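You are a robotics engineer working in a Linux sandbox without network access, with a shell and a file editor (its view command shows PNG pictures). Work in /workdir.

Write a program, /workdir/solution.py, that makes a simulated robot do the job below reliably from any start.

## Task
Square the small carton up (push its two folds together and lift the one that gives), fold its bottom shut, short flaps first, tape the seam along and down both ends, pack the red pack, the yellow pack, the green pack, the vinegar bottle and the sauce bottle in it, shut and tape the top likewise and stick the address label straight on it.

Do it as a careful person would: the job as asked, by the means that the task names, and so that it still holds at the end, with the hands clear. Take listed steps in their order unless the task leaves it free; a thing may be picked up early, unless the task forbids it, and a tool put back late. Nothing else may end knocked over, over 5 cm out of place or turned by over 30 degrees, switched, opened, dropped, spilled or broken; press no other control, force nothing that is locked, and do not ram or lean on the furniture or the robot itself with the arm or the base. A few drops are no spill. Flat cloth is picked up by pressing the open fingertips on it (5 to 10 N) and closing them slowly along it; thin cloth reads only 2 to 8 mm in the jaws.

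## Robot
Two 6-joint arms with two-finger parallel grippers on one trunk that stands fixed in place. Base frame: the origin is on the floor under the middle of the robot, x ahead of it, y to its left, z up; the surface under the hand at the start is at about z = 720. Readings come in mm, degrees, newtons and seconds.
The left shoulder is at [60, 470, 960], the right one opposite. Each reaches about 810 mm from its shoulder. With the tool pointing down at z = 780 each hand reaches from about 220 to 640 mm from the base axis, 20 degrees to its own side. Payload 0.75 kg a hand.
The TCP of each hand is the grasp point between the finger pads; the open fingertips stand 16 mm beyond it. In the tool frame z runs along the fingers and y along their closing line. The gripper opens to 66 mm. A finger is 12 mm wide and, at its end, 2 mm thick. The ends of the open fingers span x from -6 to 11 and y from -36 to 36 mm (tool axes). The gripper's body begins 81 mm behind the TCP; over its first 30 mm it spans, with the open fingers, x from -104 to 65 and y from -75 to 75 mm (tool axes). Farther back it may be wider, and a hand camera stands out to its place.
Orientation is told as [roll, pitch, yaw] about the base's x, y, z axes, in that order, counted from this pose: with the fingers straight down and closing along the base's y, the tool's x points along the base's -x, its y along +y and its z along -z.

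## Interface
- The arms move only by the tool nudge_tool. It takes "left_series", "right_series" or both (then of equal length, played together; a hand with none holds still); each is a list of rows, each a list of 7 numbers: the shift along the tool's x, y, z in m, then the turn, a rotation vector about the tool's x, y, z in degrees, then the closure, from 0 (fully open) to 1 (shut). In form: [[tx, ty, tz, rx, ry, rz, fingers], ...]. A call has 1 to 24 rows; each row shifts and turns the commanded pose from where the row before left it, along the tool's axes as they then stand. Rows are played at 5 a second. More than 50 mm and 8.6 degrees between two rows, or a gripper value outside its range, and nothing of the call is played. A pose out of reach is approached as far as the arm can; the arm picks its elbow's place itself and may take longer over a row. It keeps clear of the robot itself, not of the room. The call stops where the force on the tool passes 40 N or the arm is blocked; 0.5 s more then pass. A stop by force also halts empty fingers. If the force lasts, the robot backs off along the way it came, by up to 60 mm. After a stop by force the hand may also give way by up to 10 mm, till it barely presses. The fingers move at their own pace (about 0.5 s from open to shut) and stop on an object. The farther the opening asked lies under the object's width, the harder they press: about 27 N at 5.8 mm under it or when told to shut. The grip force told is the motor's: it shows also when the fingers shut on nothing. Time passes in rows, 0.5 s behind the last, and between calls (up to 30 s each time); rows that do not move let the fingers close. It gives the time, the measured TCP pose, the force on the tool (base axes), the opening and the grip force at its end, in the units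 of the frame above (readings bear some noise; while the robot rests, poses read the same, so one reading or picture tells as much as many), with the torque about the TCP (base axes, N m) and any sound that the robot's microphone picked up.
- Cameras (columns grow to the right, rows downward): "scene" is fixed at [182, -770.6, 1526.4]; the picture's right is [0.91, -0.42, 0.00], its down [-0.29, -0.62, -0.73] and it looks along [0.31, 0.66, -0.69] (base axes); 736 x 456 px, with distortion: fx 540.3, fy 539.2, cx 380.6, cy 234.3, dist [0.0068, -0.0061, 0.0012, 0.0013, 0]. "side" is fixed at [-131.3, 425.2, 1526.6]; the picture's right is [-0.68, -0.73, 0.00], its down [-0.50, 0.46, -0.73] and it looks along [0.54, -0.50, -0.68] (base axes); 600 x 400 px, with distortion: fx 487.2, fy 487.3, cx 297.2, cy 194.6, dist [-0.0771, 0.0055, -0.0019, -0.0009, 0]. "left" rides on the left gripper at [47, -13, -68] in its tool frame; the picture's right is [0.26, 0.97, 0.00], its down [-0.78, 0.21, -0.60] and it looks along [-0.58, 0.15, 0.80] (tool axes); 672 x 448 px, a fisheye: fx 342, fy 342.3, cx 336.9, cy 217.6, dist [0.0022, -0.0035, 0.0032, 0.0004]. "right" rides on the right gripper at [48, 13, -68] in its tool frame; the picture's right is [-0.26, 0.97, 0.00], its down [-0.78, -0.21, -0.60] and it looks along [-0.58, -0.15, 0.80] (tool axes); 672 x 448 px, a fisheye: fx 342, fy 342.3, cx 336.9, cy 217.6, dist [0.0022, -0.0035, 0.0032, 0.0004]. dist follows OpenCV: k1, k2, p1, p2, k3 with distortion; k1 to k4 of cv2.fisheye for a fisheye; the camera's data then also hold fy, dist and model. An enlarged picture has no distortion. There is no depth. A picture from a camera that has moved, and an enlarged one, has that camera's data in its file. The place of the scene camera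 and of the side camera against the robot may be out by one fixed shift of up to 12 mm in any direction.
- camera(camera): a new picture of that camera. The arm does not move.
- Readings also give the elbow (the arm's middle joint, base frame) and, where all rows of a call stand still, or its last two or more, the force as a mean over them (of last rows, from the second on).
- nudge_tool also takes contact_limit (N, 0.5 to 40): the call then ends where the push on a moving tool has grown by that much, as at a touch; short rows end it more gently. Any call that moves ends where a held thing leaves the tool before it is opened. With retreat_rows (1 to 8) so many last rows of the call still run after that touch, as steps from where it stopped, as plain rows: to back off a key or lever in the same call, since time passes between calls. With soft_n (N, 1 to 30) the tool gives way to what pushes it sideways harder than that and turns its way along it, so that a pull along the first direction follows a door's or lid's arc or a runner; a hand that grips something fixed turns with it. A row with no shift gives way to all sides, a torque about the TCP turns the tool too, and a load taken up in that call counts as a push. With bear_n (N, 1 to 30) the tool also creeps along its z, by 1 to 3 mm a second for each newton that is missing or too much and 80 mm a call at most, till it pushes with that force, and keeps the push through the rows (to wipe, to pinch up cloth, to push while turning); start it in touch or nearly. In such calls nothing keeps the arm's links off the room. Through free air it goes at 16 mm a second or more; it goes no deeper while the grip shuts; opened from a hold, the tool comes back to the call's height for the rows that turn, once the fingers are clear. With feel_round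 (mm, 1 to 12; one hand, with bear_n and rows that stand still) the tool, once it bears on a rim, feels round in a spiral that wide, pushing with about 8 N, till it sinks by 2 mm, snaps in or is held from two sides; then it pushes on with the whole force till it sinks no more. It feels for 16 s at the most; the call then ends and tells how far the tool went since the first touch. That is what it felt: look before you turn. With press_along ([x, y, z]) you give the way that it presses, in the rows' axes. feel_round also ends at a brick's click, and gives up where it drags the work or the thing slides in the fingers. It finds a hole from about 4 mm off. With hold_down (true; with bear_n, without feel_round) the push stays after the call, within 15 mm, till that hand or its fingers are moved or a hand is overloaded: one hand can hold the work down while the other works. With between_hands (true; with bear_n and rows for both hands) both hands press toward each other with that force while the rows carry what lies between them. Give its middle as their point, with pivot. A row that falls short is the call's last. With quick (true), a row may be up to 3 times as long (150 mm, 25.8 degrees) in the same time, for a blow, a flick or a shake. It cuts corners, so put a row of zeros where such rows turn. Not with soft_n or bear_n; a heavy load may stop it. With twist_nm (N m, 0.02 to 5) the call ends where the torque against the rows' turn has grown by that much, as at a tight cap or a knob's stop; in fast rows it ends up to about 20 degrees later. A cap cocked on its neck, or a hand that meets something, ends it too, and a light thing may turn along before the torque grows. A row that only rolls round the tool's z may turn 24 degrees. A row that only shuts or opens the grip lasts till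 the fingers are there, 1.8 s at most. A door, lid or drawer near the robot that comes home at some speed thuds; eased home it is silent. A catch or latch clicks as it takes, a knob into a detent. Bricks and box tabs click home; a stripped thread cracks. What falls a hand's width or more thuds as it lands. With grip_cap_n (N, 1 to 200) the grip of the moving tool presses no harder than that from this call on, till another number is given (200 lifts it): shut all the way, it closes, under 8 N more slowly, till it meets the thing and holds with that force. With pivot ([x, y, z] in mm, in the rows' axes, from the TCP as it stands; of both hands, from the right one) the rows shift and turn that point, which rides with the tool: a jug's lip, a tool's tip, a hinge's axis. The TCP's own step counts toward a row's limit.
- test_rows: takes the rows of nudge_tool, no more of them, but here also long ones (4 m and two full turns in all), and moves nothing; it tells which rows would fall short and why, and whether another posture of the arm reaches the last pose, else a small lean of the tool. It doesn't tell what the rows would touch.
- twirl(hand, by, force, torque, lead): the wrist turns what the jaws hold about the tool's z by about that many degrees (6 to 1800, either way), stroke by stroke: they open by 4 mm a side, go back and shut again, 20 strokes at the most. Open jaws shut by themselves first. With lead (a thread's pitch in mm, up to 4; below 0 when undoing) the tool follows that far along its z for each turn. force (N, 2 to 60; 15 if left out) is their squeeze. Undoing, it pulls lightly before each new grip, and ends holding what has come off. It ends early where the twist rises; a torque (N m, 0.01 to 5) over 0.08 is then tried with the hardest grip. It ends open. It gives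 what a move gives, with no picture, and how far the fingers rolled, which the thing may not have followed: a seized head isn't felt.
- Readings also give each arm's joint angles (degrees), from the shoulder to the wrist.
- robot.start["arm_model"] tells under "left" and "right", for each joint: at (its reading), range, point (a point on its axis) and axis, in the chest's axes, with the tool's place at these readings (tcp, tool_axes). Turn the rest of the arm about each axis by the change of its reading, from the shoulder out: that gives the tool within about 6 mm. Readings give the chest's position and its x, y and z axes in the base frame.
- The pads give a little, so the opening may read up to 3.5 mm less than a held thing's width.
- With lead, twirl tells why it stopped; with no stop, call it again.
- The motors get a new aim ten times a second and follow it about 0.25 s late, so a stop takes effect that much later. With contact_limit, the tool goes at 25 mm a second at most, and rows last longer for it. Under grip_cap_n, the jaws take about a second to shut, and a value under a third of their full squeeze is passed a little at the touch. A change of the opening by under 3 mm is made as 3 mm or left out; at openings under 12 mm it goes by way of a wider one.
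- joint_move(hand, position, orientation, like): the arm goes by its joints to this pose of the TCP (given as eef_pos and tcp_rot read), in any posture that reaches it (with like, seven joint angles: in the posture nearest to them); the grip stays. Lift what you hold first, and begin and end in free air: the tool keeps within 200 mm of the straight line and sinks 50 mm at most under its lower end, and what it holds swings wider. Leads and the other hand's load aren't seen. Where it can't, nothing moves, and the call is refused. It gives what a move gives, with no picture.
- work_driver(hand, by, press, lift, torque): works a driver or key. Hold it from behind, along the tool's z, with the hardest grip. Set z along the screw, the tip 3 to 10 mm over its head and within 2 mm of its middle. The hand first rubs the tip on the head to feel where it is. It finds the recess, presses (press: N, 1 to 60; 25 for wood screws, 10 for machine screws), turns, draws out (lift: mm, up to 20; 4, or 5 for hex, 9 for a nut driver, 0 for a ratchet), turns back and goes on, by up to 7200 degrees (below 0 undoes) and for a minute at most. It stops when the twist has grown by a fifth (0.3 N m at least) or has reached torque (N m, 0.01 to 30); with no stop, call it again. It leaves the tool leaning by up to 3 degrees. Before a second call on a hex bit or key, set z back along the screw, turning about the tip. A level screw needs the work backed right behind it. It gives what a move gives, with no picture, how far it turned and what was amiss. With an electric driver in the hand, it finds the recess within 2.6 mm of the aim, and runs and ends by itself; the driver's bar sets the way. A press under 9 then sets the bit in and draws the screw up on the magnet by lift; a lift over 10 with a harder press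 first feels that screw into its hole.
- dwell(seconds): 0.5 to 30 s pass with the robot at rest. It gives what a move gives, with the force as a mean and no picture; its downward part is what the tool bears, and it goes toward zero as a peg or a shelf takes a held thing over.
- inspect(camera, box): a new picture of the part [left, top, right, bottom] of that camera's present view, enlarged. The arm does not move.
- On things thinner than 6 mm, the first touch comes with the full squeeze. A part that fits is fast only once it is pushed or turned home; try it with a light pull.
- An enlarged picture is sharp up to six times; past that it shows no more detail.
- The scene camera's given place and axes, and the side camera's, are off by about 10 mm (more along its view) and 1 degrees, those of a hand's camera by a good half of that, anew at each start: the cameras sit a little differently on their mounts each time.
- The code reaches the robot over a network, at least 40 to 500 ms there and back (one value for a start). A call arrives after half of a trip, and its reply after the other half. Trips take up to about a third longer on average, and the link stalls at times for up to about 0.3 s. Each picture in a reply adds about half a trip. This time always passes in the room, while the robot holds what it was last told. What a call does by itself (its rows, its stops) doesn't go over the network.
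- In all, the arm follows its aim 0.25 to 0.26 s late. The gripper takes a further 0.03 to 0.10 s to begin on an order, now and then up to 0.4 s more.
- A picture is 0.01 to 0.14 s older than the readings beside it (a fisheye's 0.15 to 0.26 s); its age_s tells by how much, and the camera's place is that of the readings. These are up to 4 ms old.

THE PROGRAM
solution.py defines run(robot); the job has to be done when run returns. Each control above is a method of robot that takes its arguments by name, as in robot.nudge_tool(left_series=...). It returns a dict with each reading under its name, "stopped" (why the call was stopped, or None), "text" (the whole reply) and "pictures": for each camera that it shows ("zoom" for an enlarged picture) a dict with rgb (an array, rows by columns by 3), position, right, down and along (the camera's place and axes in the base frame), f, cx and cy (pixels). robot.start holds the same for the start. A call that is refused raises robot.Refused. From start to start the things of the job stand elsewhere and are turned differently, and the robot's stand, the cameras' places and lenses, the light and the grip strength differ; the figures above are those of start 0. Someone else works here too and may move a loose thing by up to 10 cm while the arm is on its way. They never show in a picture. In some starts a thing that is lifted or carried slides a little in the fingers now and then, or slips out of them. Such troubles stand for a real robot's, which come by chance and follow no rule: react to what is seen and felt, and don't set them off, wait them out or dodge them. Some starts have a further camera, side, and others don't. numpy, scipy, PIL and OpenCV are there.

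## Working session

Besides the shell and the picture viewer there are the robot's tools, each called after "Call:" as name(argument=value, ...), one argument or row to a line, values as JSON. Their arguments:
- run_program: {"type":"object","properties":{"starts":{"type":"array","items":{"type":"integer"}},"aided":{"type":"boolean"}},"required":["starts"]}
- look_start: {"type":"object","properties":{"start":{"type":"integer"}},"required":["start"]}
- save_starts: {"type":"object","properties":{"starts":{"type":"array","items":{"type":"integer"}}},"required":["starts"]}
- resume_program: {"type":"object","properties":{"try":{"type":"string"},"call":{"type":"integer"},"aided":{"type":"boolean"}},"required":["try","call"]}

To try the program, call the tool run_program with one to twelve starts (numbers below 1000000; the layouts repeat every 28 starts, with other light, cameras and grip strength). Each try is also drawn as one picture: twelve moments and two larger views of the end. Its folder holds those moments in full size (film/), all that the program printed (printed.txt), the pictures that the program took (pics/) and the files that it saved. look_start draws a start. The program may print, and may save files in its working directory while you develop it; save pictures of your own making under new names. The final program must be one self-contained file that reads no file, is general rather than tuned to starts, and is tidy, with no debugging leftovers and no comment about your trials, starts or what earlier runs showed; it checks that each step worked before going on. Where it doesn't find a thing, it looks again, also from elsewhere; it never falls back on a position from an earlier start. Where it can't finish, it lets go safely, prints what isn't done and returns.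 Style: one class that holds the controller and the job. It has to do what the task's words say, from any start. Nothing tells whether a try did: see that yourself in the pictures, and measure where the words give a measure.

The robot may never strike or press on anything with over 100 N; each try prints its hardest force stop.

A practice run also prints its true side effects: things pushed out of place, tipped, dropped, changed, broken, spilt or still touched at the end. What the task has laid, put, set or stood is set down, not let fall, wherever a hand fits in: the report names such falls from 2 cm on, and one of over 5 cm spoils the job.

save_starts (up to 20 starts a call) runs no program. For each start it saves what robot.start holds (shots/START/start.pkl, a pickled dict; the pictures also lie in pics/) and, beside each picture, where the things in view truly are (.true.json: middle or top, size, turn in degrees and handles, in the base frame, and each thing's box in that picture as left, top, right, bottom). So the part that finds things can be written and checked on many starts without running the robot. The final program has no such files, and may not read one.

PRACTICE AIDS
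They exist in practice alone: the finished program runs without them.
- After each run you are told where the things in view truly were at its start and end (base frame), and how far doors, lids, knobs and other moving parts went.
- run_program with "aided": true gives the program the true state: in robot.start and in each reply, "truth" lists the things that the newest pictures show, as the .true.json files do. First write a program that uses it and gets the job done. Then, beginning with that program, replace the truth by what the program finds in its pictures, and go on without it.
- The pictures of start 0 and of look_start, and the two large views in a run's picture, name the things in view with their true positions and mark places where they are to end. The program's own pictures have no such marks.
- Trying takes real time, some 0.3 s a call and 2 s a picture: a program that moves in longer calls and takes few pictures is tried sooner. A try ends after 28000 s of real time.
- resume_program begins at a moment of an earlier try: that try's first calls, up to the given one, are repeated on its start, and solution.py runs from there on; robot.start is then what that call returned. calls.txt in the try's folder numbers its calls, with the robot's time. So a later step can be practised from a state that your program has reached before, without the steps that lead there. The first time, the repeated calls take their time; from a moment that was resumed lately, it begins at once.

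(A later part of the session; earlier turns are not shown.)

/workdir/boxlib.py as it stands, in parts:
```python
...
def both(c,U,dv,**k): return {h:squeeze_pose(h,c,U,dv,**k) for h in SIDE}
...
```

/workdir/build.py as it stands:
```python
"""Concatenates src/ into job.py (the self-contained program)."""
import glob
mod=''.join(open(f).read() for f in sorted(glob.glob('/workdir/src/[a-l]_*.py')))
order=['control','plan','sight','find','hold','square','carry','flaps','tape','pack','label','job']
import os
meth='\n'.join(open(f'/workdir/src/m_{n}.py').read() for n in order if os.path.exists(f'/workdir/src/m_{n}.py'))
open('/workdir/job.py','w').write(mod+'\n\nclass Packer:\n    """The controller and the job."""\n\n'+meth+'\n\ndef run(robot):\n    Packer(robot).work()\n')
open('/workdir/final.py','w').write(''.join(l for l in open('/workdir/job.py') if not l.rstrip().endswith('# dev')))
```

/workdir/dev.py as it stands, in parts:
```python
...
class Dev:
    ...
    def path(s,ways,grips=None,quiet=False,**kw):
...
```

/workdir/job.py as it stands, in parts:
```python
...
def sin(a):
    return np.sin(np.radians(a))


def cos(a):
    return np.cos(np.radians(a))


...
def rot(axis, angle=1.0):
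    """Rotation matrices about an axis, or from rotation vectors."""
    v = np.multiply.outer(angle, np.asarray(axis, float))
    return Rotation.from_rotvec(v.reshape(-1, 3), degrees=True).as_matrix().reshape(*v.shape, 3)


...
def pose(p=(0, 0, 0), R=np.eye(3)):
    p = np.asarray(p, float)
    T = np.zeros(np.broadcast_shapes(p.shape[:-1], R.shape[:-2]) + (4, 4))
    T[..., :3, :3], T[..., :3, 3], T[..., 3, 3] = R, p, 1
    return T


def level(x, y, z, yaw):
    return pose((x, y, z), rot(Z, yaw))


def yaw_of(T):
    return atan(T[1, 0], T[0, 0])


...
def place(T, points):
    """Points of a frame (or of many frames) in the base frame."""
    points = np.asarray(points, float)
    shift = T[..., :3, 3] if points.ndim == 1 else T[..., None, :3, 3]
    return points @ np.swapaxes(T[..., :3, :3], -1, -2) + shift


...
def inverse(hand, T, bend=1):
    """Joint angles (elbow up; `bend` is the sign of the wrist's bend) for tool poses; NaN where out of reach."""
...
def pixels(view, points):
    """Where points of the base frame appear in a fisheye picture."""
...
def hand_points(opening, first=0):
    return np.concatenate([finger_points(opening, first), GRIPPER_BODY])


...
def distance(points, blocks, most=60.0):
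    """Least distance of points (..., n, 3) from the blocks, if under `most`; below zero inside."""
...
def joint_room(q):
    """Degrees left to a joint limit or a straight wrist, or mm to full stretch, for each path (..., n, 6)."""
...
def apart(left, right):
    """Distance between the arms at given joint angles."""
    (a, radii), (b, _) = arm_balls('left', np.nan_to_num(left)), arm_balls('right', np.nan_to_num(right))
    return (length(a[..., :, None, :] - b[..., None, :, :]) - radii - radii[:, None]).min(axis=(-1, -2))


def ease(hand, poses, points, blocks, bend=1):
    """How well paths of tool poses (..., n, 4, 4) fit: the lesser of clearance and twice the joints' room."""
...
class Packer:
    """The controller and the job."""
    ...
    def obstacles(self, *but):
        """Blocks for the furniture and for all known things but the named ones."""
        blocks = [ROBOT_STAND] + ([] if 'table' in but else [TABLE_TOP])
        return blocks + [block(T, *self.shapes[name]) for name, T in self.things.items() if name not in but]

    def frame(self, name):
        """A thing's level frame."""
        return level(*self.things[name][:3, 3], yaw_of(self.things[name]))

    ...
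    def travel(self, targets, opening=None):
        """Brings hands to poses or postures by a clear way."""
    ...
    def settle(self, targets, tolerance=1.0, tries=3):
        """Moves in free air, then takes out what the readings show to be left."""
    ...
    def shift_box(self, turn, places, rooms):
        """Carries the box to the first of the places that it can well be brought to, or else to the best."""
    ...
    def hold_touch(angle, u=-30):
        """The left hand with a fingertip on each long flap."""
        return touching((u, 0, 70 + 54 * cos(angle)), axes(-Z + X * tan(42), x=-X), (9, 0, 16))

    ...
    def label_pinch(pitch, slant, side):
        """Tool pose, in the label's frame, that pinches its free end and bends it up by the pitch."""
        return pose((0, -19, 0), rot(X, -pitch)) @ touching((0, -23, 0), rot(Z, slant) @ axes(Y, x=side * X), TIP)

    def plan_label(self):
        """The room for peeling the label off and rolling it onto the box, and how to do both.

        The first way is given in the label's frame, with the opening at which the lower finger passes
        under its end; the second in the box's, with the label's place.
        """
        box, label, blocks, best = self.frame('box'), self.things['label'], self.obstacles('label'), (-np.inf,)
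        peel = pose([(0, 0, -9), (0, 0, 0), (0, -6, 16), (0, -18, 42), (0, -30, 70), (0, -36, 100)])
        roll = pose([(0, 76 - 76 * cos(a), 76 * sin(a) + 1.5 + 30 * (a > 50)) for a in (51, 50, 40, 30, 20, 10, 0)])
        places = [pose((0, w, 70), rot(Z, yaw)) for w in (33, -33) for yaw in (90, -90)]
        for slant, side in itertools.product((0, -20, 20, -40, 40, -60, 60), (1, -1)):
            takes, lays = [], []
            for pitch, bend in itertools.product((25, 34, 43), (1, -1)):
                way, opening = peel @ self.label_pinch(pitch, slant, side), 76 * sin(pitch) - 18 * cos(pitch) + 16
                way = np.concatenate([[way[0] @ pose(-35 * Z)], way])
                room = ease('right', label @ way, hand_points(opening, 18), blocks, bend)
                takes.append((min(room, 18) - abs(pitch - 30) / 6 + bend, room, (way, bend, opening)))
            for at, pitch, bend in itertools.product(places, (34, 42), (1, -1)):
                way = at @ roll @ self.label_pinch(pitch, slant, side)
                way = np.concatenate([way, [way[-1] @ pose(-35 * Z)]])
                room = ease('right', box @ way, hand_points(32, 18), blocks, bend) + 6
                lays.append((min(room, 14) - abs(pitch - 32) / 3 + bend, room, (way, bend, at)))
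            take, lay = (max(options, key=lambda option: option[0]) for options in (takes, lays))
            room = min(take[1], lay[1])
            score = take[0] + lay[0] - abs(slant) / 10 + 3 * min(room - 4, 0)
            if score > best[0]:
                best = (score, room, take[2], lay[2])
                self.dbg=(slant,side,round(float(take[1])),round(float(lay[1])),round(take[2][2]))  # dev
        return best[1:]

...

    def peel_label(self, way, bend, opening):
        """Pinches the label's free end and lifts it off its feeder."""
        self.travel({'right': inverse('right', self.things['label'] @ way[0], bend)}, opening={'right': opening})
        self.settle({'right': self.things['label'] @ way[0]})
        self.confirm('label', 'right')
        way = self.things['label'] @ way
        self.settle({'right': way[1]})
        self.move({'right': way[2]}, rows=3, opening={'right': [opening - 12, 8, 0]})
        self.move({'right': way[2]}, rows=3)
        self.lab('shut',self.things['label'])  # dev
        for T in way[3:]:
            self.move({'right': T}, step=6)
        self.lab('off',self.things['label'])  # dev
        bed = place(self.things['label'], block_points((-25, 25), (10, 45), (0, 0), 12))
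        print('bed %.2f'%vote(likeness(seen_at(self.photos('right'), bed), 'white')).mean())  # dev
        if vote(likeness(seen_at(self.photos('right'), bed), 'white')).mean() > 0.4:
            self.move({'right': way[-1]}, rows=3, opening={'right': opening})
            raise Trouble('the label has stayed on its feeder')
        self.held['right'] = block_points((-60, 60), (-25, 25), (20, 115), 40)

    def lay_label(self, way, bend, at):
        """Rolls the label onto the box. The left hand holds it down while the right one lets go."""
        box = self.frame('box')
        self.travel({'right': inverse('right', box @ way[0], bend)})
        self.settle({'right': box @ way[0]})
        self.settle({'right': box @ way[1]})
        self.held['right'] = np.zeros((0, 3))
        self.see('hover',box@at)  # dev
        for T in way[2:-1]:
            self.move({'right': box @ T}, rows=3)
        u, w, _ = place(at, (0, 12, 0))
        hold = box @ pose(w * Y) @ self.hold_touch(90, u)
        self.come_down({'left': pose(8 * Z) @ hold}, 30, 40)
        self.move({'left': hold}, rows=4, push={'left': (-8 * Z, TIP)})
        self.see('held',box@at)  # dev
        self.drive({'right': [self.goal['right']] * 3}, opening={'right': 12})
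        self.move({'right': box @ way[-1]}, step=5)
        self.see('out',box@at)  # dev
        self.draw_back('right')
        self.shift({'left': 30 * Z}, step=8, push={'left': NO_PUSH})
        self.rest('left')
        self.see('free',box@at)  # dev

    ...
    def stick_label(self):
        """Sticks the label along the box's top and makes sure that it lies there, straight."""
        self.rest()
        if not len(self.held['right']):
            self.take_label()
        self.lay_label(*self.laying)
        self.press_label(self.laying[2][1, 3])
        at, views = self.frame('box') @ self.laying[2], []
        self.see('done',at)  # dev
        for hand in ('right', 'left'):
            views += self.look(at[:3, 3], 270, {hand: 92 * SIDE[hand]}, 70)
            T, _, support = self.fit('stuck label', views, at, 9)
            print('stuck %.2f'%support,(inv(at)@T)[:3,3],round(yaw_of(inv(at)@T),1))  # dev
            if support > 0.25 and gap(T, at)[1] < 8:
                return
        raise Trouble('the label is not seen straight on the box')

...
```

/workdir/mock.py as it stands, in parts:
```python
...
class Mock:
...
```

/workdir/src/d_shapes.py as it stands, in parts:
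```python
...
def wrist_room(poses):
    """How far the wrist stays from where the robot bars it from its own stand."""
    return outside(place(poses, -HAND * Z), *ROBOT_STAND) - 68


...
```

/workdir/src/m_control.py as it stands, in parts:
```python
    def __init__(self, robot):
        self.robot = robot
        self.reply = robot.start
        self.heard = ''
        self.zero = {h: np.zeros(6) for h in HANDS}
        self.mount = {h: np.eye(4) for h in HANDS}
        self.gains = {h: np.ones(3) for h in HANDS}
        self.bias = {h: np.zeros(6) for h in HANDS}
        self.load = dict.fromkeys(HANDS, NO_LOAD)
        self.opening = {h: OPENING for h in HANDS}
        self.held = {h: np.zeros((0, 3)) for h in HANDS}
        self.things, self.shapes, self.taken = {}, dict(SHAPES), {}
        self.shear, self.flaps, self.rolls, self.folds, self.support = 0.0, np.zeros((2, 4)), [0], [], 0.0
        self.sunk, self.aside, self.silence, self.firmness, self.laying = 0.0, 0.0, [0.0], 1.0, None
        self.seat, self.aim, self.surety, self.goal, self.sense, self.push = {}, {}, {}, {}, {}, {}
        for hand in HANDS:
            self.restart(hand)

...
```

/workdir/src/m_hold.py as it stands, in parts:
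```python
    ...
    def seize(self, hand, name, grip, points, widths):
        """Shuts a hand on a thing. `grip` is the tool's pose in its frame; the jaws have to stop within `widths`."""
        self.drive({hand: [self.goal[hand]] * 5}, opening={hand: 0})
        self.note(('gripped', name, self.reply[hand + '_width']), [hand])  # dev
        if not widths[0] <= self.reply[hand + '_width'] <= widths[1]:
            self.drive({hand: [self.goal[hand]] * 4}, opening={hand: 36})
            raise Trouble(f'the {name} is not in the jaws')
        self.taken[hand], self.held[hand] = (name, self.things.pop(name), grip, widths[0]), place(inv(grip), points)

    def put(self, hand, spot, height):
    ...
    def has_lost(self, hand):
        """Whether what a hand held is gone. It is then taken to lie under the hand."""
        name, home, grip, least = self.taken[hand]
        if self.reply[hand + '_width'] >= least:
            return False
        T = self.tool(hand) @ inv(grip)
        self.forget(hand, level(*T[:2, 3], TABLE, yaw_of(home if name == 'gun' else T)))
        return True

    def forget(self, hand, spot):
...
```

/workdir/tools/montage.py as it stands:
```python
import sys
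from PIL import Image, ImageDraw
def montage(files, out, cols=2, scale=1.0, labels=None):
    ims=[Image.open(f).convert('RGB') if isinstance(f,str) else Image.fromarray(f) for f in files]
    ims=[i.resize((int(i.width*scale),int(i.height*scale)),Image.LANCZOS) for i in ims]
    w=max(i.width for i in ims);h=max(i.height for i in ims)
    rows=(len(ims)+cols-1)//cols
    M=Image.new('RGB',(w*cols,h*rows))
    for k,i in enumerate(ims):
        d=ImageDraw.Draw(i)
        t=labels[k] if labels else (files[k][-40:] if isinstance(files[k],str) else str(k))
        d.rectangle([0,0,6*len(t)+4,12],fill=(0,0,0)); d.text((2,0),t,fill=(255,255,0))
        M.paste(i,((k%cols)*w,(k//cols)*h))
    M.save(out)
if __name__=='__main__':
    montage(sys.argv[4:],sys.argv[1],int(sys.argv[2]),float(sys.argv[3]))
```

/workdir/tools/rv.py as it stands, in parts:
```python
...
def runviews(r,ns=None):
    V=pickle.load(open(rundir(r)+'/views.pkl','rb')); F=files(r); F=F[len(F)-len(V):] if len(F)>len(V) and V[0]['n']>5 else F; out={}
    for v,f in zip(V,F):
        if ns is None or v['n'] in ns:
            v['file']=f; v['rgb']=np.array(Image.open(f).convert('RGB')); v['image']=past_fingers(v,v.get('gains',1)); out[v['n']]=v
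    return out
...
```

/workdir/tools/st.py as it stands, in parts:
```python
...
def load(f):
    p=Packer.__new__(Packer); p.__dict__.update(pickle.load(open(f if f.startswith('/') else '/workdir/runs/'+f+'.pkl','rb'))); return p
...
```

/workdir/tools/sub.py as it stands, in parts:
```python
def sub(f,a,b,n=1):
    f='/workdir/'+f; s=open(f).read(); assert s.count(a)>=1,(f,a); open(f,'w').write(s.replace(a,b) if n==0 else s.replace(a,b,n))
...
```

```bash
cd /workdir; python3 - <<'E'
import sys; sys.path.insert(0,'tools')
from sub import *
s=open('src/m_label.py').read()
a=s.index('    def plan_label(self):'); b=s.index('    def peel_label(')
s=s[:a]+'''    def label_hold(self, at):
        """The left hand, in the box's frame, with both fingertips on the far half of a label that lies there."""
        u, w, _ = place(at, (0, 12, 0))
        return pose(w * Y) @ self.hold_touch(90, u)

    def plan_label(self):
        """The room for peeling the label off and rolling it onto the box, and how to do both.

        The first way is given in the label's frame, with the wrist's bend and the opening at which the lower
        finger passes under its end; the second in the box's, with the label's place.
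        """
        box, label, blocks, best = self.frame('box'), self.things['label'], self.obstacles('label'), (-np.inf,)
        peel = pose([(0, 0, -9), (0, 0, 0), (0, -6, 16), (0, -18, 42), (0, -30, 70), (0, -36, 100)])
        roll = pose([(0, 76 - 76 * cos(a), 76 * sin(a) + 1.5 + 30 * (a > 50)) for a in (51, 50, 40, 30, 20, 10, 0)])
        for slant, side in itertools.product((0, -20, 20, -40, 40, -60, 60), (1, -1)):
            takes, lays = [], []
            for pitch, bend in itertools.product((25, 34, 43), (1, -1)):
                way, opening = peel @ self.label_pinch(pitch, slant, side), 76 * sin(pitch) - 18 * cos(pitch) + 16
                way = np.concatenate([[way[0] @ pose(-35 * Z)], way])
                room = ease('right', label @ way, hand_points(opening, 18), blocks, bend)
                takes.append((min(room, 18) - abs(pitch - 30) / 6 + 6 * bend, room, (way, bend, opening)))
            for w, pitch in itertools.product((33, -33), (34, 42)):
                at = pose((0, w, 70), rot(Z, 90))
                way = at @ roll @ self.label_pinch(pitch, slant, side)
                way = np.concatenate([way, [way[-1] @ pose(-35 * Z)]])
                holds = box @ pose([50 * Z, 0 * Z]) @ self.label_hold(at)
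                room = min(ease('right', box @ way, hand_points(32, 18), blocks) + 6,
                           2 * joint_room(inverse('left', holds)),
                           apart(inverse('left', holds), inverse('right', box @ way[-2])).min())
                lays.append((min(room, 14) - abs(pitch - 32) / 3, room, (way, at)))
            take, lay = (max(options, key=lambda option: option[0]) for options in (takes, lays))
            room = min(take[1], lay[1])
            score = take[0] + lay[0] - abs(slant) / 10 + 3 * min(room - 4, 0)
            if score > best[0]:
                best = (score, room, take[2], lay[2])
                self.dbg=(slant,side,round(float(take[1])),round(float(lay[1])),round(take[2][2]),take[2][1])  # dev
        return best[1:]

    def make_room_for_label(self):
        """Shifts the box to where it neither bars the way to the label nor is out of the way itself."""
        box, rooms = self.things['box'], []
        places = np.r_[box[:2, 3], yaw_of(box)] + [(x, y, turn) for turn in (0, -20, -40) for y in (45, 90, 135, -45)
                                                   for x in (0, -35, 35)]
        for x, y, yaw in places:
            self.things['box'] = level(x, y, box[2, 3], yaw)
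            rooms.append(min(self.plan_label()[0], 12))
        self.things['box'], order = box, np.argsort(np.negative(rooms), kind='stable')
        self.shift_box(0, places[order], np.array(rooms)[order])

'''+s[b:]
s=s.replace('''    def lay_label(self, way, bend, at):''','''    def lay_label(self, way, at):''')
s=s.replace('''        self.travel({'right': inverse('right', box @ way[0], bend)})
        self.settle({'right': box @ way[0]})
        self.settle({'right': box @ way[1]})
        self.held['right'] = np.zeros((0, 3))
''','''        self.travel({'right': box @ way[0]})
        self.settle({'right': box @ way[0]})
        self.settle({'right': box @ way[1]})
''')
s=s.replace('''        u, w, _ = place(at, (0, 12, 0))
        hold = box @ pose(w * Y) @ self.hold_touch(90, u)
''','''        hold = box @ self.label_hold(at)
''')
s=s.replace('''opening={'right': 12})
''','''opening={'right': 12})
        self.held['right'] = np.zeros((0, 3))
''')
s=s.replace("self.laying[2][1, 3]","self.laying[1][1, 3]").replace("self.frame('box') @ self.laying[2]","self.frame('box') @ self.laying[1]")
open('src/m_label.py','w').write(s)
E
python3 build.py; cat > /tmp/e.py <<'E'
import sys,pickle,glob,os,time
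sys.path.insert(0,'/workdir'); os.environ['MOCK']='1'
import numpy as np, mock
from job import *
np.set_printoptions(precision=0,suppress=True,linewidth=190)
seen=set()
for d in sorted(glob.glob('runs/*_start*'))[::-1]:
    if not os.path.exists(d+'/s13.pkl'): continue
    k=int(d.split('start')[1])%28
    if k in seen: continue
    S=pickle.load(open(d+'/s13.pkl','rb')); self=Packer(mock.Mock(0)); self.__dict__.update({k:v for k,v in S.items() if k[0]!='_'})
    if 'label' not in self.things: continue
    seen.add(k)
    room,(way,bend,op),lay=self.plan_label()
    print(d[5:],k,self.things['label'][:2,3],round(yaw_of(self.things['label'])),self.things['box'][:2,3],self.dbg,lay[1][1,3])
    if room<4:
        t=time.time()
        def carry(goal,turn): self.things['box']=level(*goal[:2],self.things['box'][2,3],goal[2])
        self.carry=carry
        try: self.make_room_for_label()
        except Trouble as e: print(e)
        self.plan_label(); print('     ->',self.dbg,round(time.time()-t))
E
python3 /tmp/e.py
```

```text
108_start208 12 [ 469. -452.] -91 [ 373. -144.] (-20, 1, 30, 13, 44, 1) 33.0
107_start212 16 [ 599. -320.] -93 [ 429. -146.] (0, 1, -1, 16, 55, 1) 33.0
station [ 429. -101.  -42.] 12
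     -> (0, -1, 18, 16, 44, 1) 12
107_start211 15 [ 458. -373.] -83 [ 372. -150.] (0, 1, 19, 16, 44, 1) 33.0
107_start210 14 [ 453. -324.] -82 [358. -85.] (0, 1, 26, 16, 44, 1) 33.0
107_start206 10 [ 493. -362.] -72 [ 374. -135.] (-20, -1, 30, 13, 44, 1) -33.0
107_start205 9 [ 462. -308.] -84 [386. -99.] (0, 1, 33, 16, 44, 1) 33.0
107_start202 6 [ 555. -376.] -94 [ 385. -161.] (0, -1, 12, 16, 44, 1) 33.0
107_start201 5 [ 342. -374.] -80 [ 370. -132.] (20, -1, -10, 13, 55, 1) -33.0
station [335.   3. -82.] 3
     -> (60, 1, 3, 6, 55, 1) 9
107_start200 4 [ 437. -370.] -75 [ 373. -129.] (-20, -1, 20, 13, 44, 1) -33.0
107_start198 2 [ 547. -365.] -78 [ 386. -147.] (20, 1, 30, 13, 44, 1) -33.0
107_start196 0 [ 460. -412.] -84 [ 387. -162.] (-20, -1, 27, 13, 44, 1) 33.0
106_start195 27 [ 531. -360.] -102 [ 427. -132.] (0, -1, 19, 16, 32, 1) -33.0
106_start190 22 [ 515. -477.] -83 [ 373. -145.] (0, 1, 27, 16, 44, 1) 33.0
106_start163 23 [ 459. -469.] -94 [ 385. -167.] (-20, -1, 27, 13, 44, 1) 33.0
106_start158 18 [ 474. -411.] -91 [ 386. -161.] (0, 1, 23, 16, 44, 1) 33.0
106_start153 13 [ 440. -326.] -86 [357. -88.] (0, 1, 26, 16, 44, 1) 33.0
106_start148 8 [ 389. -461.] -94 [ 342. -178.] (-20, 1, 17, 13, 55, 1) 33.0
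106_start143 3 [ 456. -382.] -83 [ 371. -149.] (0, 1, 17, 16, 44, 1) 33.0
102_start25 25 [ 438. -268.] -93 [415. -70.] (0, 1, 29, 16, 44, 1) -33.0
102_start21 21 [ 485. -481.] -87 [ 367. -175.] (-20, 1, 29, 13, 44, 1) 33.0
102_start11 11 [ 461. -367.] -85 [ 400. -146.] (0, 1, 21, 16, 44, 1) 33.0
102_start1 1 [ 462. -332.] -83 [357. -87.] (0, 1, 28, 16, 44, 1) 33.0
100_start7 7 [ 456. -358.] -86 [ 373. -132.] (0, 1, 23, 16, 44, 1) 33.0
```

```bash
cd /workdir; cat > /tmp/f.py <<'E'
import sys,pickle,glob,os
sys.path.insert(0,'/workdir'); os.environ['MOCK']='1'
import numpy as np, mock
from job import *
np.set_printoptions(precision=0,suppress=True,linewidth=190)
for d in sys.argv[1:]:
    S=pickle.load(open(f'runs/{d}/s13.pkl','rb')); self=Packer(mock.Mock(0)); self.__dict__.update({k:v for k,v in S.items() if k[0]!='_'})
    label=self.things['label']; names=['stand','table']+[n for n in self.things if n!='label']; blocks=self.obstacles('label')
    peel = pose([(0, 0, -9), (0, 0, 0), (0, -6, 16), (0, -18, 42), (0, -30, 70), (0, -36, 100)])
    for slant, side in itertools.product((0, -20, 20, -40, 40, -60, 60,-75), (1, -1)):
        tk=[]
        for pitch in (34, 43, 50):
            way, opening = peel @ self.label_pinch(pitch, slant, side), 76 * sin(pitch) - 18 * cos(pitch) + 16
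            way = np.concatenate([[way[0] @ pose(-35 * Z)], way])
            D={n:distance(place(label@way,hand_points(opening,18)),[b]).min() for n,b in zip(names,blocks)}
            tk.append(f"| j{2*joint_room(inverse('right',label@way,1)):.0f} w{wrist_room(label@way).min():.0f} "+' '.join(f'{n}:{v:.0f}' for n,v in D.items() if v<15))
        print(slant,side,*[t.ljust(48) for t in tk])
E
python3 /tmp/f.py 107_start201
```

```text
0 1 | j-19 w16 stand:-20                             | j-12 w45 stand:-9                              | j-2 w65 stand:9                               
0 -1 | j-20 w16 stand:-19                             | j-463 w45 stand:-8                             | j-437 w65 stand:9                             
-20 1 | j7 w8 stand:-25                                | j14 w35 stand:-10                              | j20 w54 stand:0                               
-20 -1 | j5 w9 stand:-24                                | j12 w37 stand:-11                              | j-7 w56 stand:-0                              
20 1 | j-20 w9 stand:-20                              | j-466 w37 stand:-4                             | j-462 w57 stand:10                            
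20 -1 | j-19 w8 stand:-20                              | j-10 w35 stand:-5                              | j-1 w56 stand:10                              
-40 1 | j34 w-14 stand:-28                             | j38 w9 stand:-13                               | j43 w25 stand:-4                              
-40 -1 | j32 w-12 stand:-26                             | j36 w12 stand:-15                              | j15 w28 stand:-1                              
40 1 | j1 w-9 stand:-8 gun:13                         | j8 w19 stand:0                                 | j-2 w41                                       
40 -1 | j3 w-10 stand:-4 gun:10                        | j10 w18 stand:1                                | j16 w40                                       
-60 1 | j60 w-43 stand:-10 box:7                       | j63 w-23 stand:-8 box:2                        | j66 w-8 stand:-4 box:-1                       
-60 -1 | j58 w-42 stand:-13                             | j43 w-22 stand:-11                             | j25 w-6 stand:-7                              
60 1 | j26 w4 gun:-2                                  | j31 w25 gun:3                                  | j24 w41 gun:3                                 
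60 -1 | j28 w7 gun:-22                                 | j32 w27 gun:-21                                | j36 w42 gun:-20                               
-75 1 | j45 w-30 stand:-8 table:14 box:-26             | j48 w-21 stand:7 table:13 box:-26              | j50 w-13 stand:11 table:11 box:-26            
-75 -1 | j46 w-35 stand:-6 box:-5                       | j45 w-24 stand:5 box:-10                       | j29 w-14 stand:11 box:-7                      
```

View /workdir/runs/107_start201/film.png

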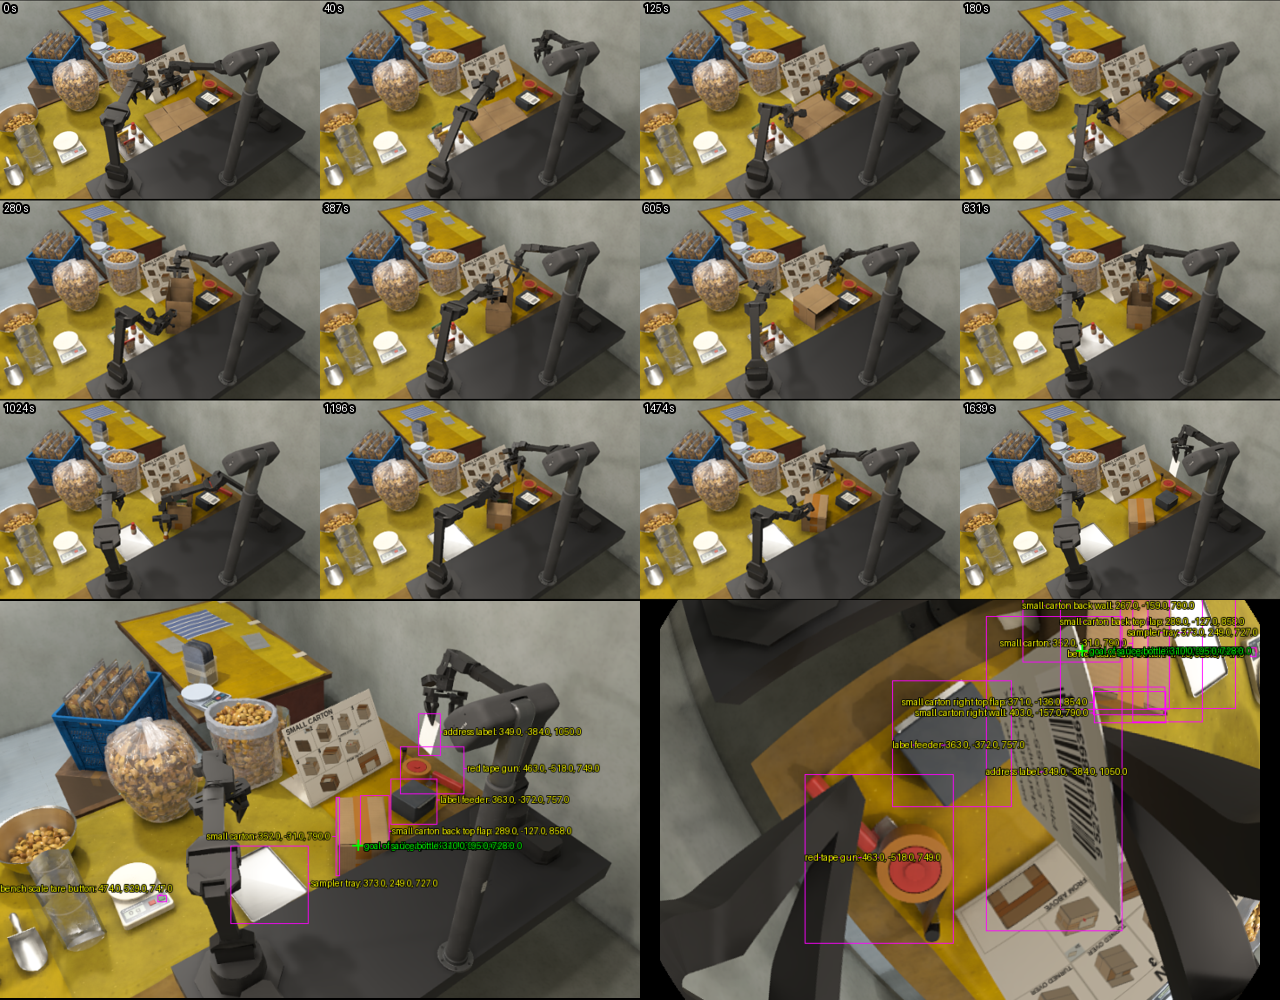

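```bash
cd /workdir; grep -n -i -B1 -A14 "feeder\|label" src/e_models.py | sed -n 1,70p; grep -n "feeder" src/m_*.py
```

```text
20-# What each thing looks like: convex parts, each a colour and its corners in the thing's frame.
21:LABEL = [('white', cuboid((-38.2, 38.2), (-57.2, 57.2), (-0.3, 0.3)))]
22-MODELS = {**{name: [(name.split()[0], cuboid((-35.2, 35.2), (-2.8, 2.8), (93, 112)))] for name in PACKS},
23-          **{name: [(cap, turned(0, 0, (10.3, 78), (10.3, 92))),
24-                    (name.split()[0], turned(0, 0, (15.6, 48), (15.6, 59), (10, 74)))]
25-             for name, cap in zip(BOTTLES, ('white', 'red'))},
26-          'tray': [('grey', cuboid((-100, 100), (-125, 125), (9, 14)))],
27-          'card': [('grey', cuboid((0, 70), (-215, 215), (0, 2)))],
28-          'flat carton': [('card', cuboid((-183, 183), (-143.5, 143.5), (6, 12)))],
29:          'stuck label': LABEL, 'label': LABEL + [('dark', cuboid((-58.7, 58.7), (-23, 83), (-73.5, -2)))],
30-          'gun': [('red', cuboid((-148, -21), (-27.2, -6.8), (15, 42.5))),
31-                  ('red', turned(40, 8, (35.8, 51), (35.8, 53))), ('tape', turned(40, 8, (54.4, 4.5), (54.4, 51))),
32-                  ('tape', turned(140.5, -49.5, (13.5, 4.5), (13.5, 51)))]}
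33-# The height of each thing's frame over the table, the turns at which it is sought, the support that its outline needs,
34-# and what goes with it.
35:STANDS_AT = {**dict.fromkeys(PACKS + BOTTLES, 6), 'label': 75}
36-YAWS = {**dict.fromkeys(PACKS + ('tray',), np.arange(0, 180, 5)), **dict.fromkeys(BOTTLES, [0]),
37:        **dict.fromkeys(('gun', 'label'), np.arange(-180, 180, 5)),
38-        'flat carton': np.arange(-140, -39, 3), 'card': np.arange(-24, 31, 3)}
39-ALIKE_AT = {**dict.fromkeys(PACKS + ('tray',), 180), **dict.fromkeys(BOTTLES, 1)}
40-LEAST_SUPPORT = {**dict.fromkeys(PACKS, 0.18), **dict.fromkeys(BOTTLES, 0.11), 'tray': 0.25, 'card': 0.12,
41:                 'flat carton': 0.26, 'label': 0.25, 'gun': 0.14, 'box': 0.18}
42:ATTACHED = {'label': ('feeder', (0, 28, -75)), 'card': ('card top', (0, 0, 0))}
43-
44-
45-def box_model(shear, flaps):
46-    """Walls and flaps of the box. `flaps` holds the folding angles at the top and at the bottom, short flaps first."""
47-    corners = np.array([(-110, 75, 0), (110, 75, 0), (110, -75, 0), (-110, -75, 0)], float)
48-    corners[:, :2] += np.outer([-1, -1, 1, 1], [75 * sin(shear), 75 - 75 * cos(shear)])
49-    parts = []
50-    for k, (a, b) in enumerate(corners[[(3, 0), (1, 2), (0, 1), (2, 3)], :]):
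51-        wall, half, hinge = pose((a + b) / 2, axes(Z, x=b - a)), length(b - a) / 2, 64 if k < 2 else 68
52-        parts.append(place(wall, cuboid((-half, half), (-1.5, 1.5), (-hinge, hinge))))
53-        for up, angles in zip((1, -1), flaps):
54-            flap = wall @ pose(up * hinge * Z, rot(X, up * angles[k]))
55-            parts.append(place(flap, cuboid((4 - half, half - 4), (-1.5, 1.5), (0, 75 * up))))
56-    return [('card', part) for part in parts]
src/m_label.py:58:        """Pinches the label's free end and lifts it off its feeder."""
src/m_label.py:74:            raise Trouble('the label has stayed on its feeder')
```

```bash
cd /workdir; cat tools/rv.py; cat src/c_optics.py | sed -n 1,50p; python3 - <<'E'
import pickle,numpy as np
V=pickle.load(open('runs/107_start201/views.pkl','rb'))
for v in V:
    d=v['pose'][:3,2]
    if d[0]<-0.15: print(v['n'],v['hand'],v['pose'][:3,3].round(),d.round(2))
E
```

```text
import sys,pickle,glob; sys.path.insert(0,'/workdir'); sys.path.insert(0,'/workdir/tools')
from dv import *
from PIL import Image
from montage import montage
def rundir(r): return sorted(glob.glob(f'/workdir/runs/{r}*'))[0] if '/' not in r else r
def files(r): return [f for f in sorted(glob.glob(rundir(r)+'/pics/*.png'),key=lambda f:int(f.split('/')[-1].split('_')[0])) if '/000_' not in f and ('left' in f or 'right' in f)]
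def runviews(r,ns=None):
    V=pickle.load(open(rundir(r)+'/views.pkl','rb')); F=files(r); F=F[len(F)-len(V):] if len(F)>len(V) and V[0]['n']>5 else F; out={}
    for v,f in zip(V,F):
        if ns is None or v['n'] in ns:
            v['file']=f; v['rgb']=np.array(Image.open(f).convert('RGB')); v['image']=past_fingers(v,v.get('gains',1)); out[v['n']]=v
    return out
if __name__=='__main__':
    ns=[int(a) for a in sys.argv[4:]]; V=runviews(sys.argv[1],ns); montage([V[n]['rgb'] for n in ns],'/workdir/view/m.png',int(sys.argv[2]),float(sys.argv[3]),[str(n) for n in ns])


def pixels(view, points):
    """Where points of the base frame appear in a fisheye picture."""
    p = (np.asarray(points, float) - view['pose'][:3, 3]) @ view['pose'][:3, :3]
    r = np.maximum(length(p[..., :2]), 1e-9)
    t = np.arctan2(r, p[..., 2])
    xy = p[..., :2] * (t * np.polyval([*view['dist'][::-1], 1], t * t) / r)[..., None]
    return xy * view['focal'] + view['centre']


def sight_lines(view, uv):
    """Unit vectors in the camera's frame through pixels of a fisheye picture."""
    xy = (np.asarray(uv, float) - view['centre']) / view['focal']
    t = r = np.maximum(length(xy), 1e-9)
    for _ in range(4):
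        t = r / np.polyval([*view['dist'][::-1], 1], t * t)
    return np.concatenate([xy * (np.sin(t) / r)[..., None], np.cos(t)[..., None]], axis=-1)


def features(view):
    grey = cv2.createCLAHE(2.0, (6, 4)).apply(cv2.cvtColor(view['rgb'], cv2.COLOR_RGB2GRAY))
    keys, looks = cv2.SIFT_create(2500, contrastThreshold=0.015).detectAndCompute(grey, None)
    if len(keys) < 2:
        return np.zeros((2, 2)), np.zeros((2, 128), np.float32)
    return np.array([k.pt for k in keys]) - 0.25, np.sqrt(looks / np.maximum(looks.sum(1, keepdims=True), 1))


def matches(first, second):
    """Pixels of two pictures that look alike, and like no others."""
    alike = first[1] @ second[1].T
    rows, best = np.arange(len(alike)), alike.argmax(1)
    mutual, top = alike.argmax(0)[best] == rows, alike[rows, best]
    alike[rows, best] = 0
    good = mutual & (1 - top < 0.55 * (1 - alike.max(1)))
    return first[0][good], second[0][best[good]]


def sample(image, uv):
    """Colours at pixel places of any shape; NaN outside the picture."""
    flat = uv.reshape(-1, 2).astype(np.float32)
    flat = np.concatenate([flat, np.zeros((-len(flat) % 1000, 2), np.float32)]).reshape(-1, 1000, 2)
    values = cv2.remap(image, flat, None, cv2.INTER_LINEAR, borderValue=(np.nan,) * 4)
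    return values.reshape(-1, *image.shape[2:])[:uv.size // 2].reshape(uv.shape[:-1] + image.shape[2:])


def along(segments, spacing):
    """Points on line segments, and the direction at each."""
    points, ways = [], []
    for a, b in np.asarray(segments, float):
16 right [ 548. -135. 1067.] [-0.2  -0.01 -0.98]
48 right [ 377. -167.  853.] [-0.21 -0.56 -0.8 ]
366 right [ 525. -272. 1123.] [-0.53  0.28 -0.8 ]
373 right [ 475. -283.  943.] [-0.62  0.78  0.05]
448 left [262.  18. 930.] [-0.16  0.58 -0.8 ]
515 left [388. 251. 942.] [-0.18  0.57 -0.8 ]
525 left [262.  17. 932.] [-0.16  0.57 -0.8 ]
602 left [262.  18. 931.] [-0.16  0.58 -0.8 ]
667 left [373. 208. 923.] [-0.58 -0.16 -0.8 ]
679 left [272.  93. 913.] [-0.58 -0.16 -0.8 ]
703 right [283.  39. 895.] [-0.67  0.57 -0.49]
750 left [464. 212. 923.] [-0.57 -0.16 -0.8 ]
762 left [273.  92. 913.] [-0.57 -0.16 -0.8 ]
783 right [282.  38. 897.] [-0.66  0.57 -0.49]
985 right [ 556. -301. 1048.] [-0.64  0.28 -0.72]
999 right [ 526. -287.  861.] [-0.64  0.76  0.11]
1085 right [ 452. -470. 1086.] [-0.3   0.13 -0.94]
1108 right [ 451. -470. 1086.] [-0.3   0.13 -0.94]
```

```bash
cd /workdir; cat > /tmp/g.py <<'E'
import sys; sys.path.insert(0,'tools')
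from rv import *
V=runviews('107_start201',[373,999,703,985])
out=[]
for n,v in V.items():
    im=np.clip((v['rgb']/255.)**0.5*255,0,255).astype(np.uint8).copy()
    for (x,z),c in (((175,835),(255,0,0)),((175,800),(0,255,0)),((150,835),(0,128,255))):
        P=np.array([(x,y,z) for y in range(-600,601,25)],float)
        for u in pixels(v,P):
            if np.isfinite(u).all() and abs(u).max()<2000: cv2.circle(im,tuple(int(round(a)) for a in u),1,c,-1)
    out.append(im)
montage(out,'/workdir/view/m.png',2,1.0,[str(n) for n in V])
E
python3 /tmp/g.py
```

```text
(no output)
```

View /workdir/view/m.png

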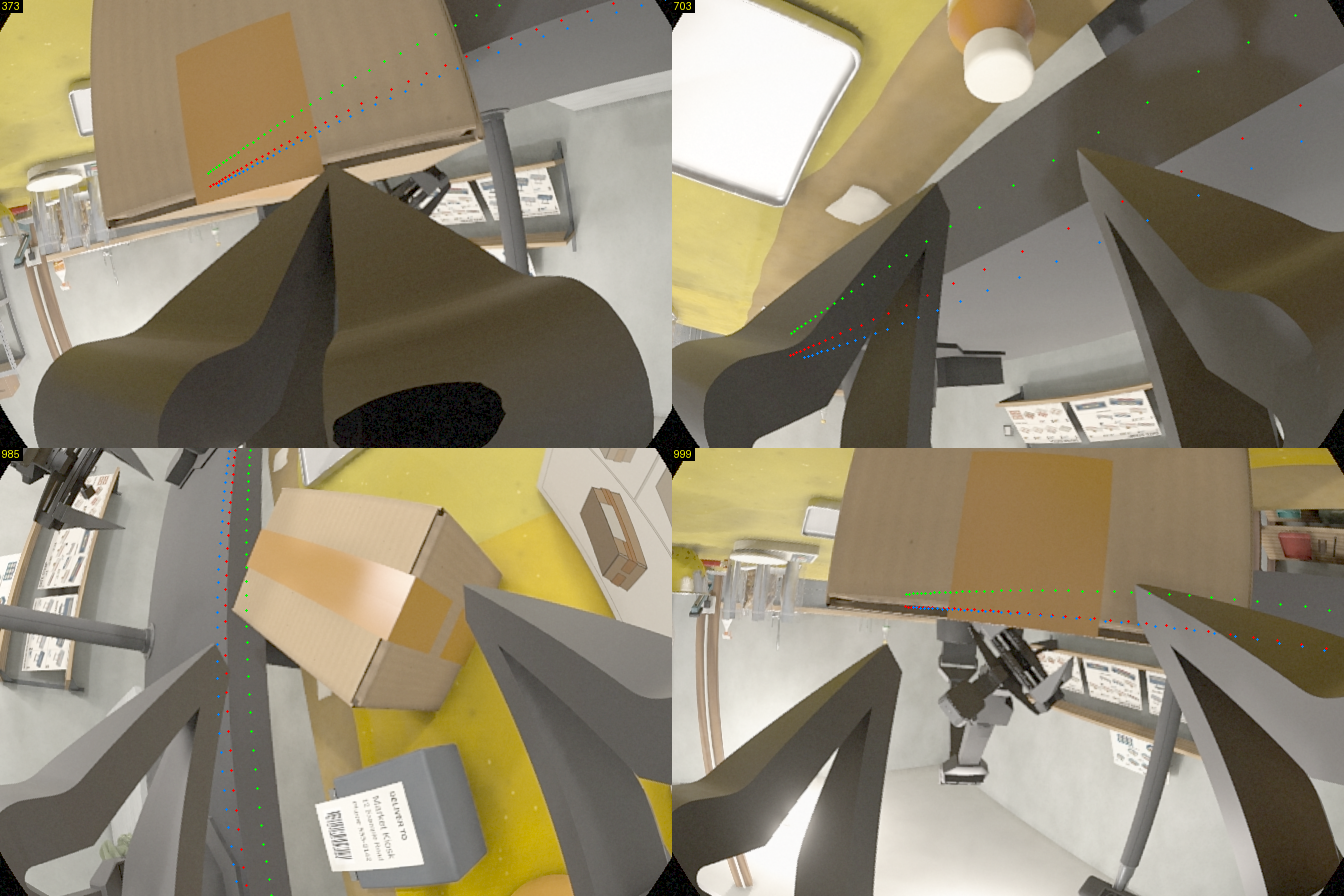

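```bash
cd /workdir; python3 - <<'E'
import sys; sys.path.insert(0,'tools')
from sub import *
sub('src/m_hold.py',"""        self.taken[hand], self.held[hand] = (name, self.things.pop(name), grip, widths[0]), place(inv(grip), points)
""","""        home = self.homes.pop(name, self.things.pop(name))
        self.taken[hand], self.held[hand] = (name, home, grip, widths[0]), place(inv(grip), points)
""")
sub('src/m_hold.py',"""yaw_of(home if name == 'gun' else T)))
""","""yaw_of(home if name == 'gun' else T)))
        self.homes[name] = home
""")
sub('src/m_control.py',"self.things, self.shapes, self.taken = {}, dict(SHAPES), {}","self.things, self.shapes, self.taken, self.homes = {}, dict(SHAPES), {}, {}")
E
tools/sol <<'E'
@guard
def run(robot): Dev(robot).go(tries=3)
E
cp -r /tmp/ml /tmp/ml_old; time tools/mockall.sh $(seq 0 27); python3 tools/mocksum.py $(seq 0 27)
```

```text
0 P23 P23 S[ 370 -100 -41 ] 22 c-90:22 S[ 385 -160 -41 ] 12 c-90:14 c-90:12 l16 l16 l16 l25 l25 OK 26
1 P20 P20 S[ 340 -100 -41 ] 26 c-90:26 c0:33 S[ 385 -115 -41 ] 16 c-90:16 c-90:16 l18 l18 l18 l25 l25 OK 31
2 P25 P25 S[ 370 -100 -41 ] 21 c-90:22 S[ 385 -145 -41 ] 14 c-90:16 c-90:14 l12 l12 l12 l25 l25 OK 24
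3 P21 P21 S[ 340 -100 -41 ] 20 c-90:20 c0:32 S[ 370 -145 -41 ] 7 c-90:16 c-90:7 l25 l25 l25 l25 l25 OK 27
4 P20 P20 S[ 340 -100 -41 ] 14 c-90:14 c0:31 S[ 370 -130 -41 ] 7 c-90:14 c-90:7 l22 l22 l21 l25 l25 OK 28
5 P8 P8 S[ 340 -100 -41 ] 25 c-90:21 S[ 370 -130 -41 ] 7 c-90:16 c-90:7 l25 l25 l25 l25 l25 S[335 -85 -81 ] 3 c0:1 Trouble in sticking the label on: the label has stayed on its feeder Trouble in sticking the label on: the label is not to be seen sticking the label on the label is not to be seen
6 P21 P21 S[385 -85 -41 ] 20 c-90:25 S[ 385 -160 -41 ] 13 c-90:16 c-90:13 l14 l14 l14 l25 l25 OK 26
7 P21 P21 S[ 340 -100 -41 ] 16 c-90:16 c0:32 S[ 370 -130 -41 ] 7 c-90:16 c-90:7 l25 l25 l25 l25 l25 OK 27
8 P3 P3 S[ 340 -145 -45 ] 17 c-90:13 S[ 370 -160 -41 ] 2 c-90:11 c-90:2 l23 l23 l23 l23 Trouble in sticking the label on: the label has stayed on its feeder Trouble in sticking the label on: the label has stayed on its feeder sticking the label on the label has stayed on its feeder
9 P28 P28 S[ 355 -100 -41 ] 20 c-90:20 c0:34 S[ 385 -100 -36 ] 8 c-90:23 c-90:8 l15 l15 l15 l25 l25 OK 36
10 P20 P20 S[ 340 -100 -41 ] 18 c-90:18 c0:31 S[ 370 -130 -41 ] 7 c-90:11 c-90:7 l18 l18 l18 l25 l25 OK 26
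11 P16 P16 S[385 -85 -41 ] 20 c-90:30 S[ 400 -145 -41 ] 16 c-90:16 c-90:16 l12 l12 l12 l24 l24 OK 23
12 P21 P21 S[ 340 -100 -41 ] 16 c-90:16 c0:31 S[ 370 -145 -41 ] 7 c-90:14 c-90:7 l20 l20 l20 l21 l21 OK 26
13 P22 S[ 340 -100 -41 ] 30 c-90:26 S[ 385 -115 -36 ] 8 c-90:18 c-90:8 l24 l24 l24 l25 l25 OK 30
14 P26 P26 S[ 340 -100 -41 ] 18 c-90:18 c0:33 S[ 385 -115 -36 ] 8 c-90:18 c-90:8 l20 l20 l20 l25 l25 OK 34
15 P19 P19 S[ 340 -100 -41 ] 14 c-90:10 S[ 370 -145 -41 ] 7 c-90:16 c-90:7 l24 l24 l24 l25 l25 Trouble in sticking the label on: the label has stayed on its feeder Trouble in sticking the label on: the label has stayed on its feeder sticking the label on the label has stayed on its feeder
16 P20 P20 S[ 415 -115 -41 ] 5 c-90:10 S[ 430 -145 -41 ] 10 c90:14 c90:10 l8 r20 l8 r20 l8 r20 l22 l22 S[ 430 -100 -41 ] 12 c0:8 Trouble in sticking the label on: the label has stayed on its feeder Trouble in sticking the label on: the label has stayed on its feeder sticking the label on the label has stayed on its feeder
17 P21 P21 S[385 -85 -41 ] 19 c-90:15 S[ 385 -100 -41 ] 17 c-90:17 c-90:19 l8 r16 l8 r16 l8 r16 l14 l14 OK 25
18 P22 P22 S[ 370 -100 -41 ] 21 c-90:24 S[ 385 -160 -41 ] 13 c-90:16 c-90:13 l16 l16 l16 l24 l25 OK 26
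19 P23 P23 S[ 340 -100 -41 ] 20 c-90:20 c0:31 S[ 370 -130 -41 ] 7 c-90:16 c-90:7 l25 l25 l25 l25 l25 OK 26
20 P18 P18 S[ 340 -100 -41 ] 28 c-90:24 S[ 370 -145 -41 ] 7 c-90:8 c-90:7 l24 l24 l24 l25 l25 OK 26
21 P25 P25 S[ 370 -100 -41 ] 20 c-90:16 S[ 370 -175 -41 ] 5 c-90:14 c-90:5 l23 l23 l23 l25 l25 OK 45
22 P23 P23 S[ 370 -100 -41 ] 16 c-90:12 S[ 370 -175 -41 ] 7 c-90:11 c-90:7 l18 l18 l18 l22 l22 OK 31
23 P17 P17 S[ 370 -100 -41 ] 23 c-90:19 S[ 370 -100 -45 ] 8 c-90:23 c-90:8 l4 r20 l8 r20 l8 r20 l17 l17 OK 46
24 P19 P19 S[ 340 -100 -41 ] 27 c-90:27 c0:33 S[ 385 -115 -41 ] 16 c-90:16 c-90:16 l16 l16 l16 l25 l25 OK 28
25 P28 S[340 -70 -36 ] 20 c-90:27 c0:20 S[415 -70 -41 ] 4 c90:18 c90:4 l15 l15 l15 l25 l25 OK 36
26 P23 S[ 340 -100 -41 ] 19 c-90:15 S[ 370 -145 -41 ] 7 c-90:16 c-90:7 l20 l20 l20 l21 l21 OK 22
27 P20 P20 S[ 415 -115 -41 ] 8 c-90:40 c0:16 S[ 430 -130 -41 ] 8 c90:14 c90:8 l7 r20 l8 r20 l8 r20 l17 l17 OK 27
real	7m50.800s
user	14m14.965s
sys	0m15.363s
```

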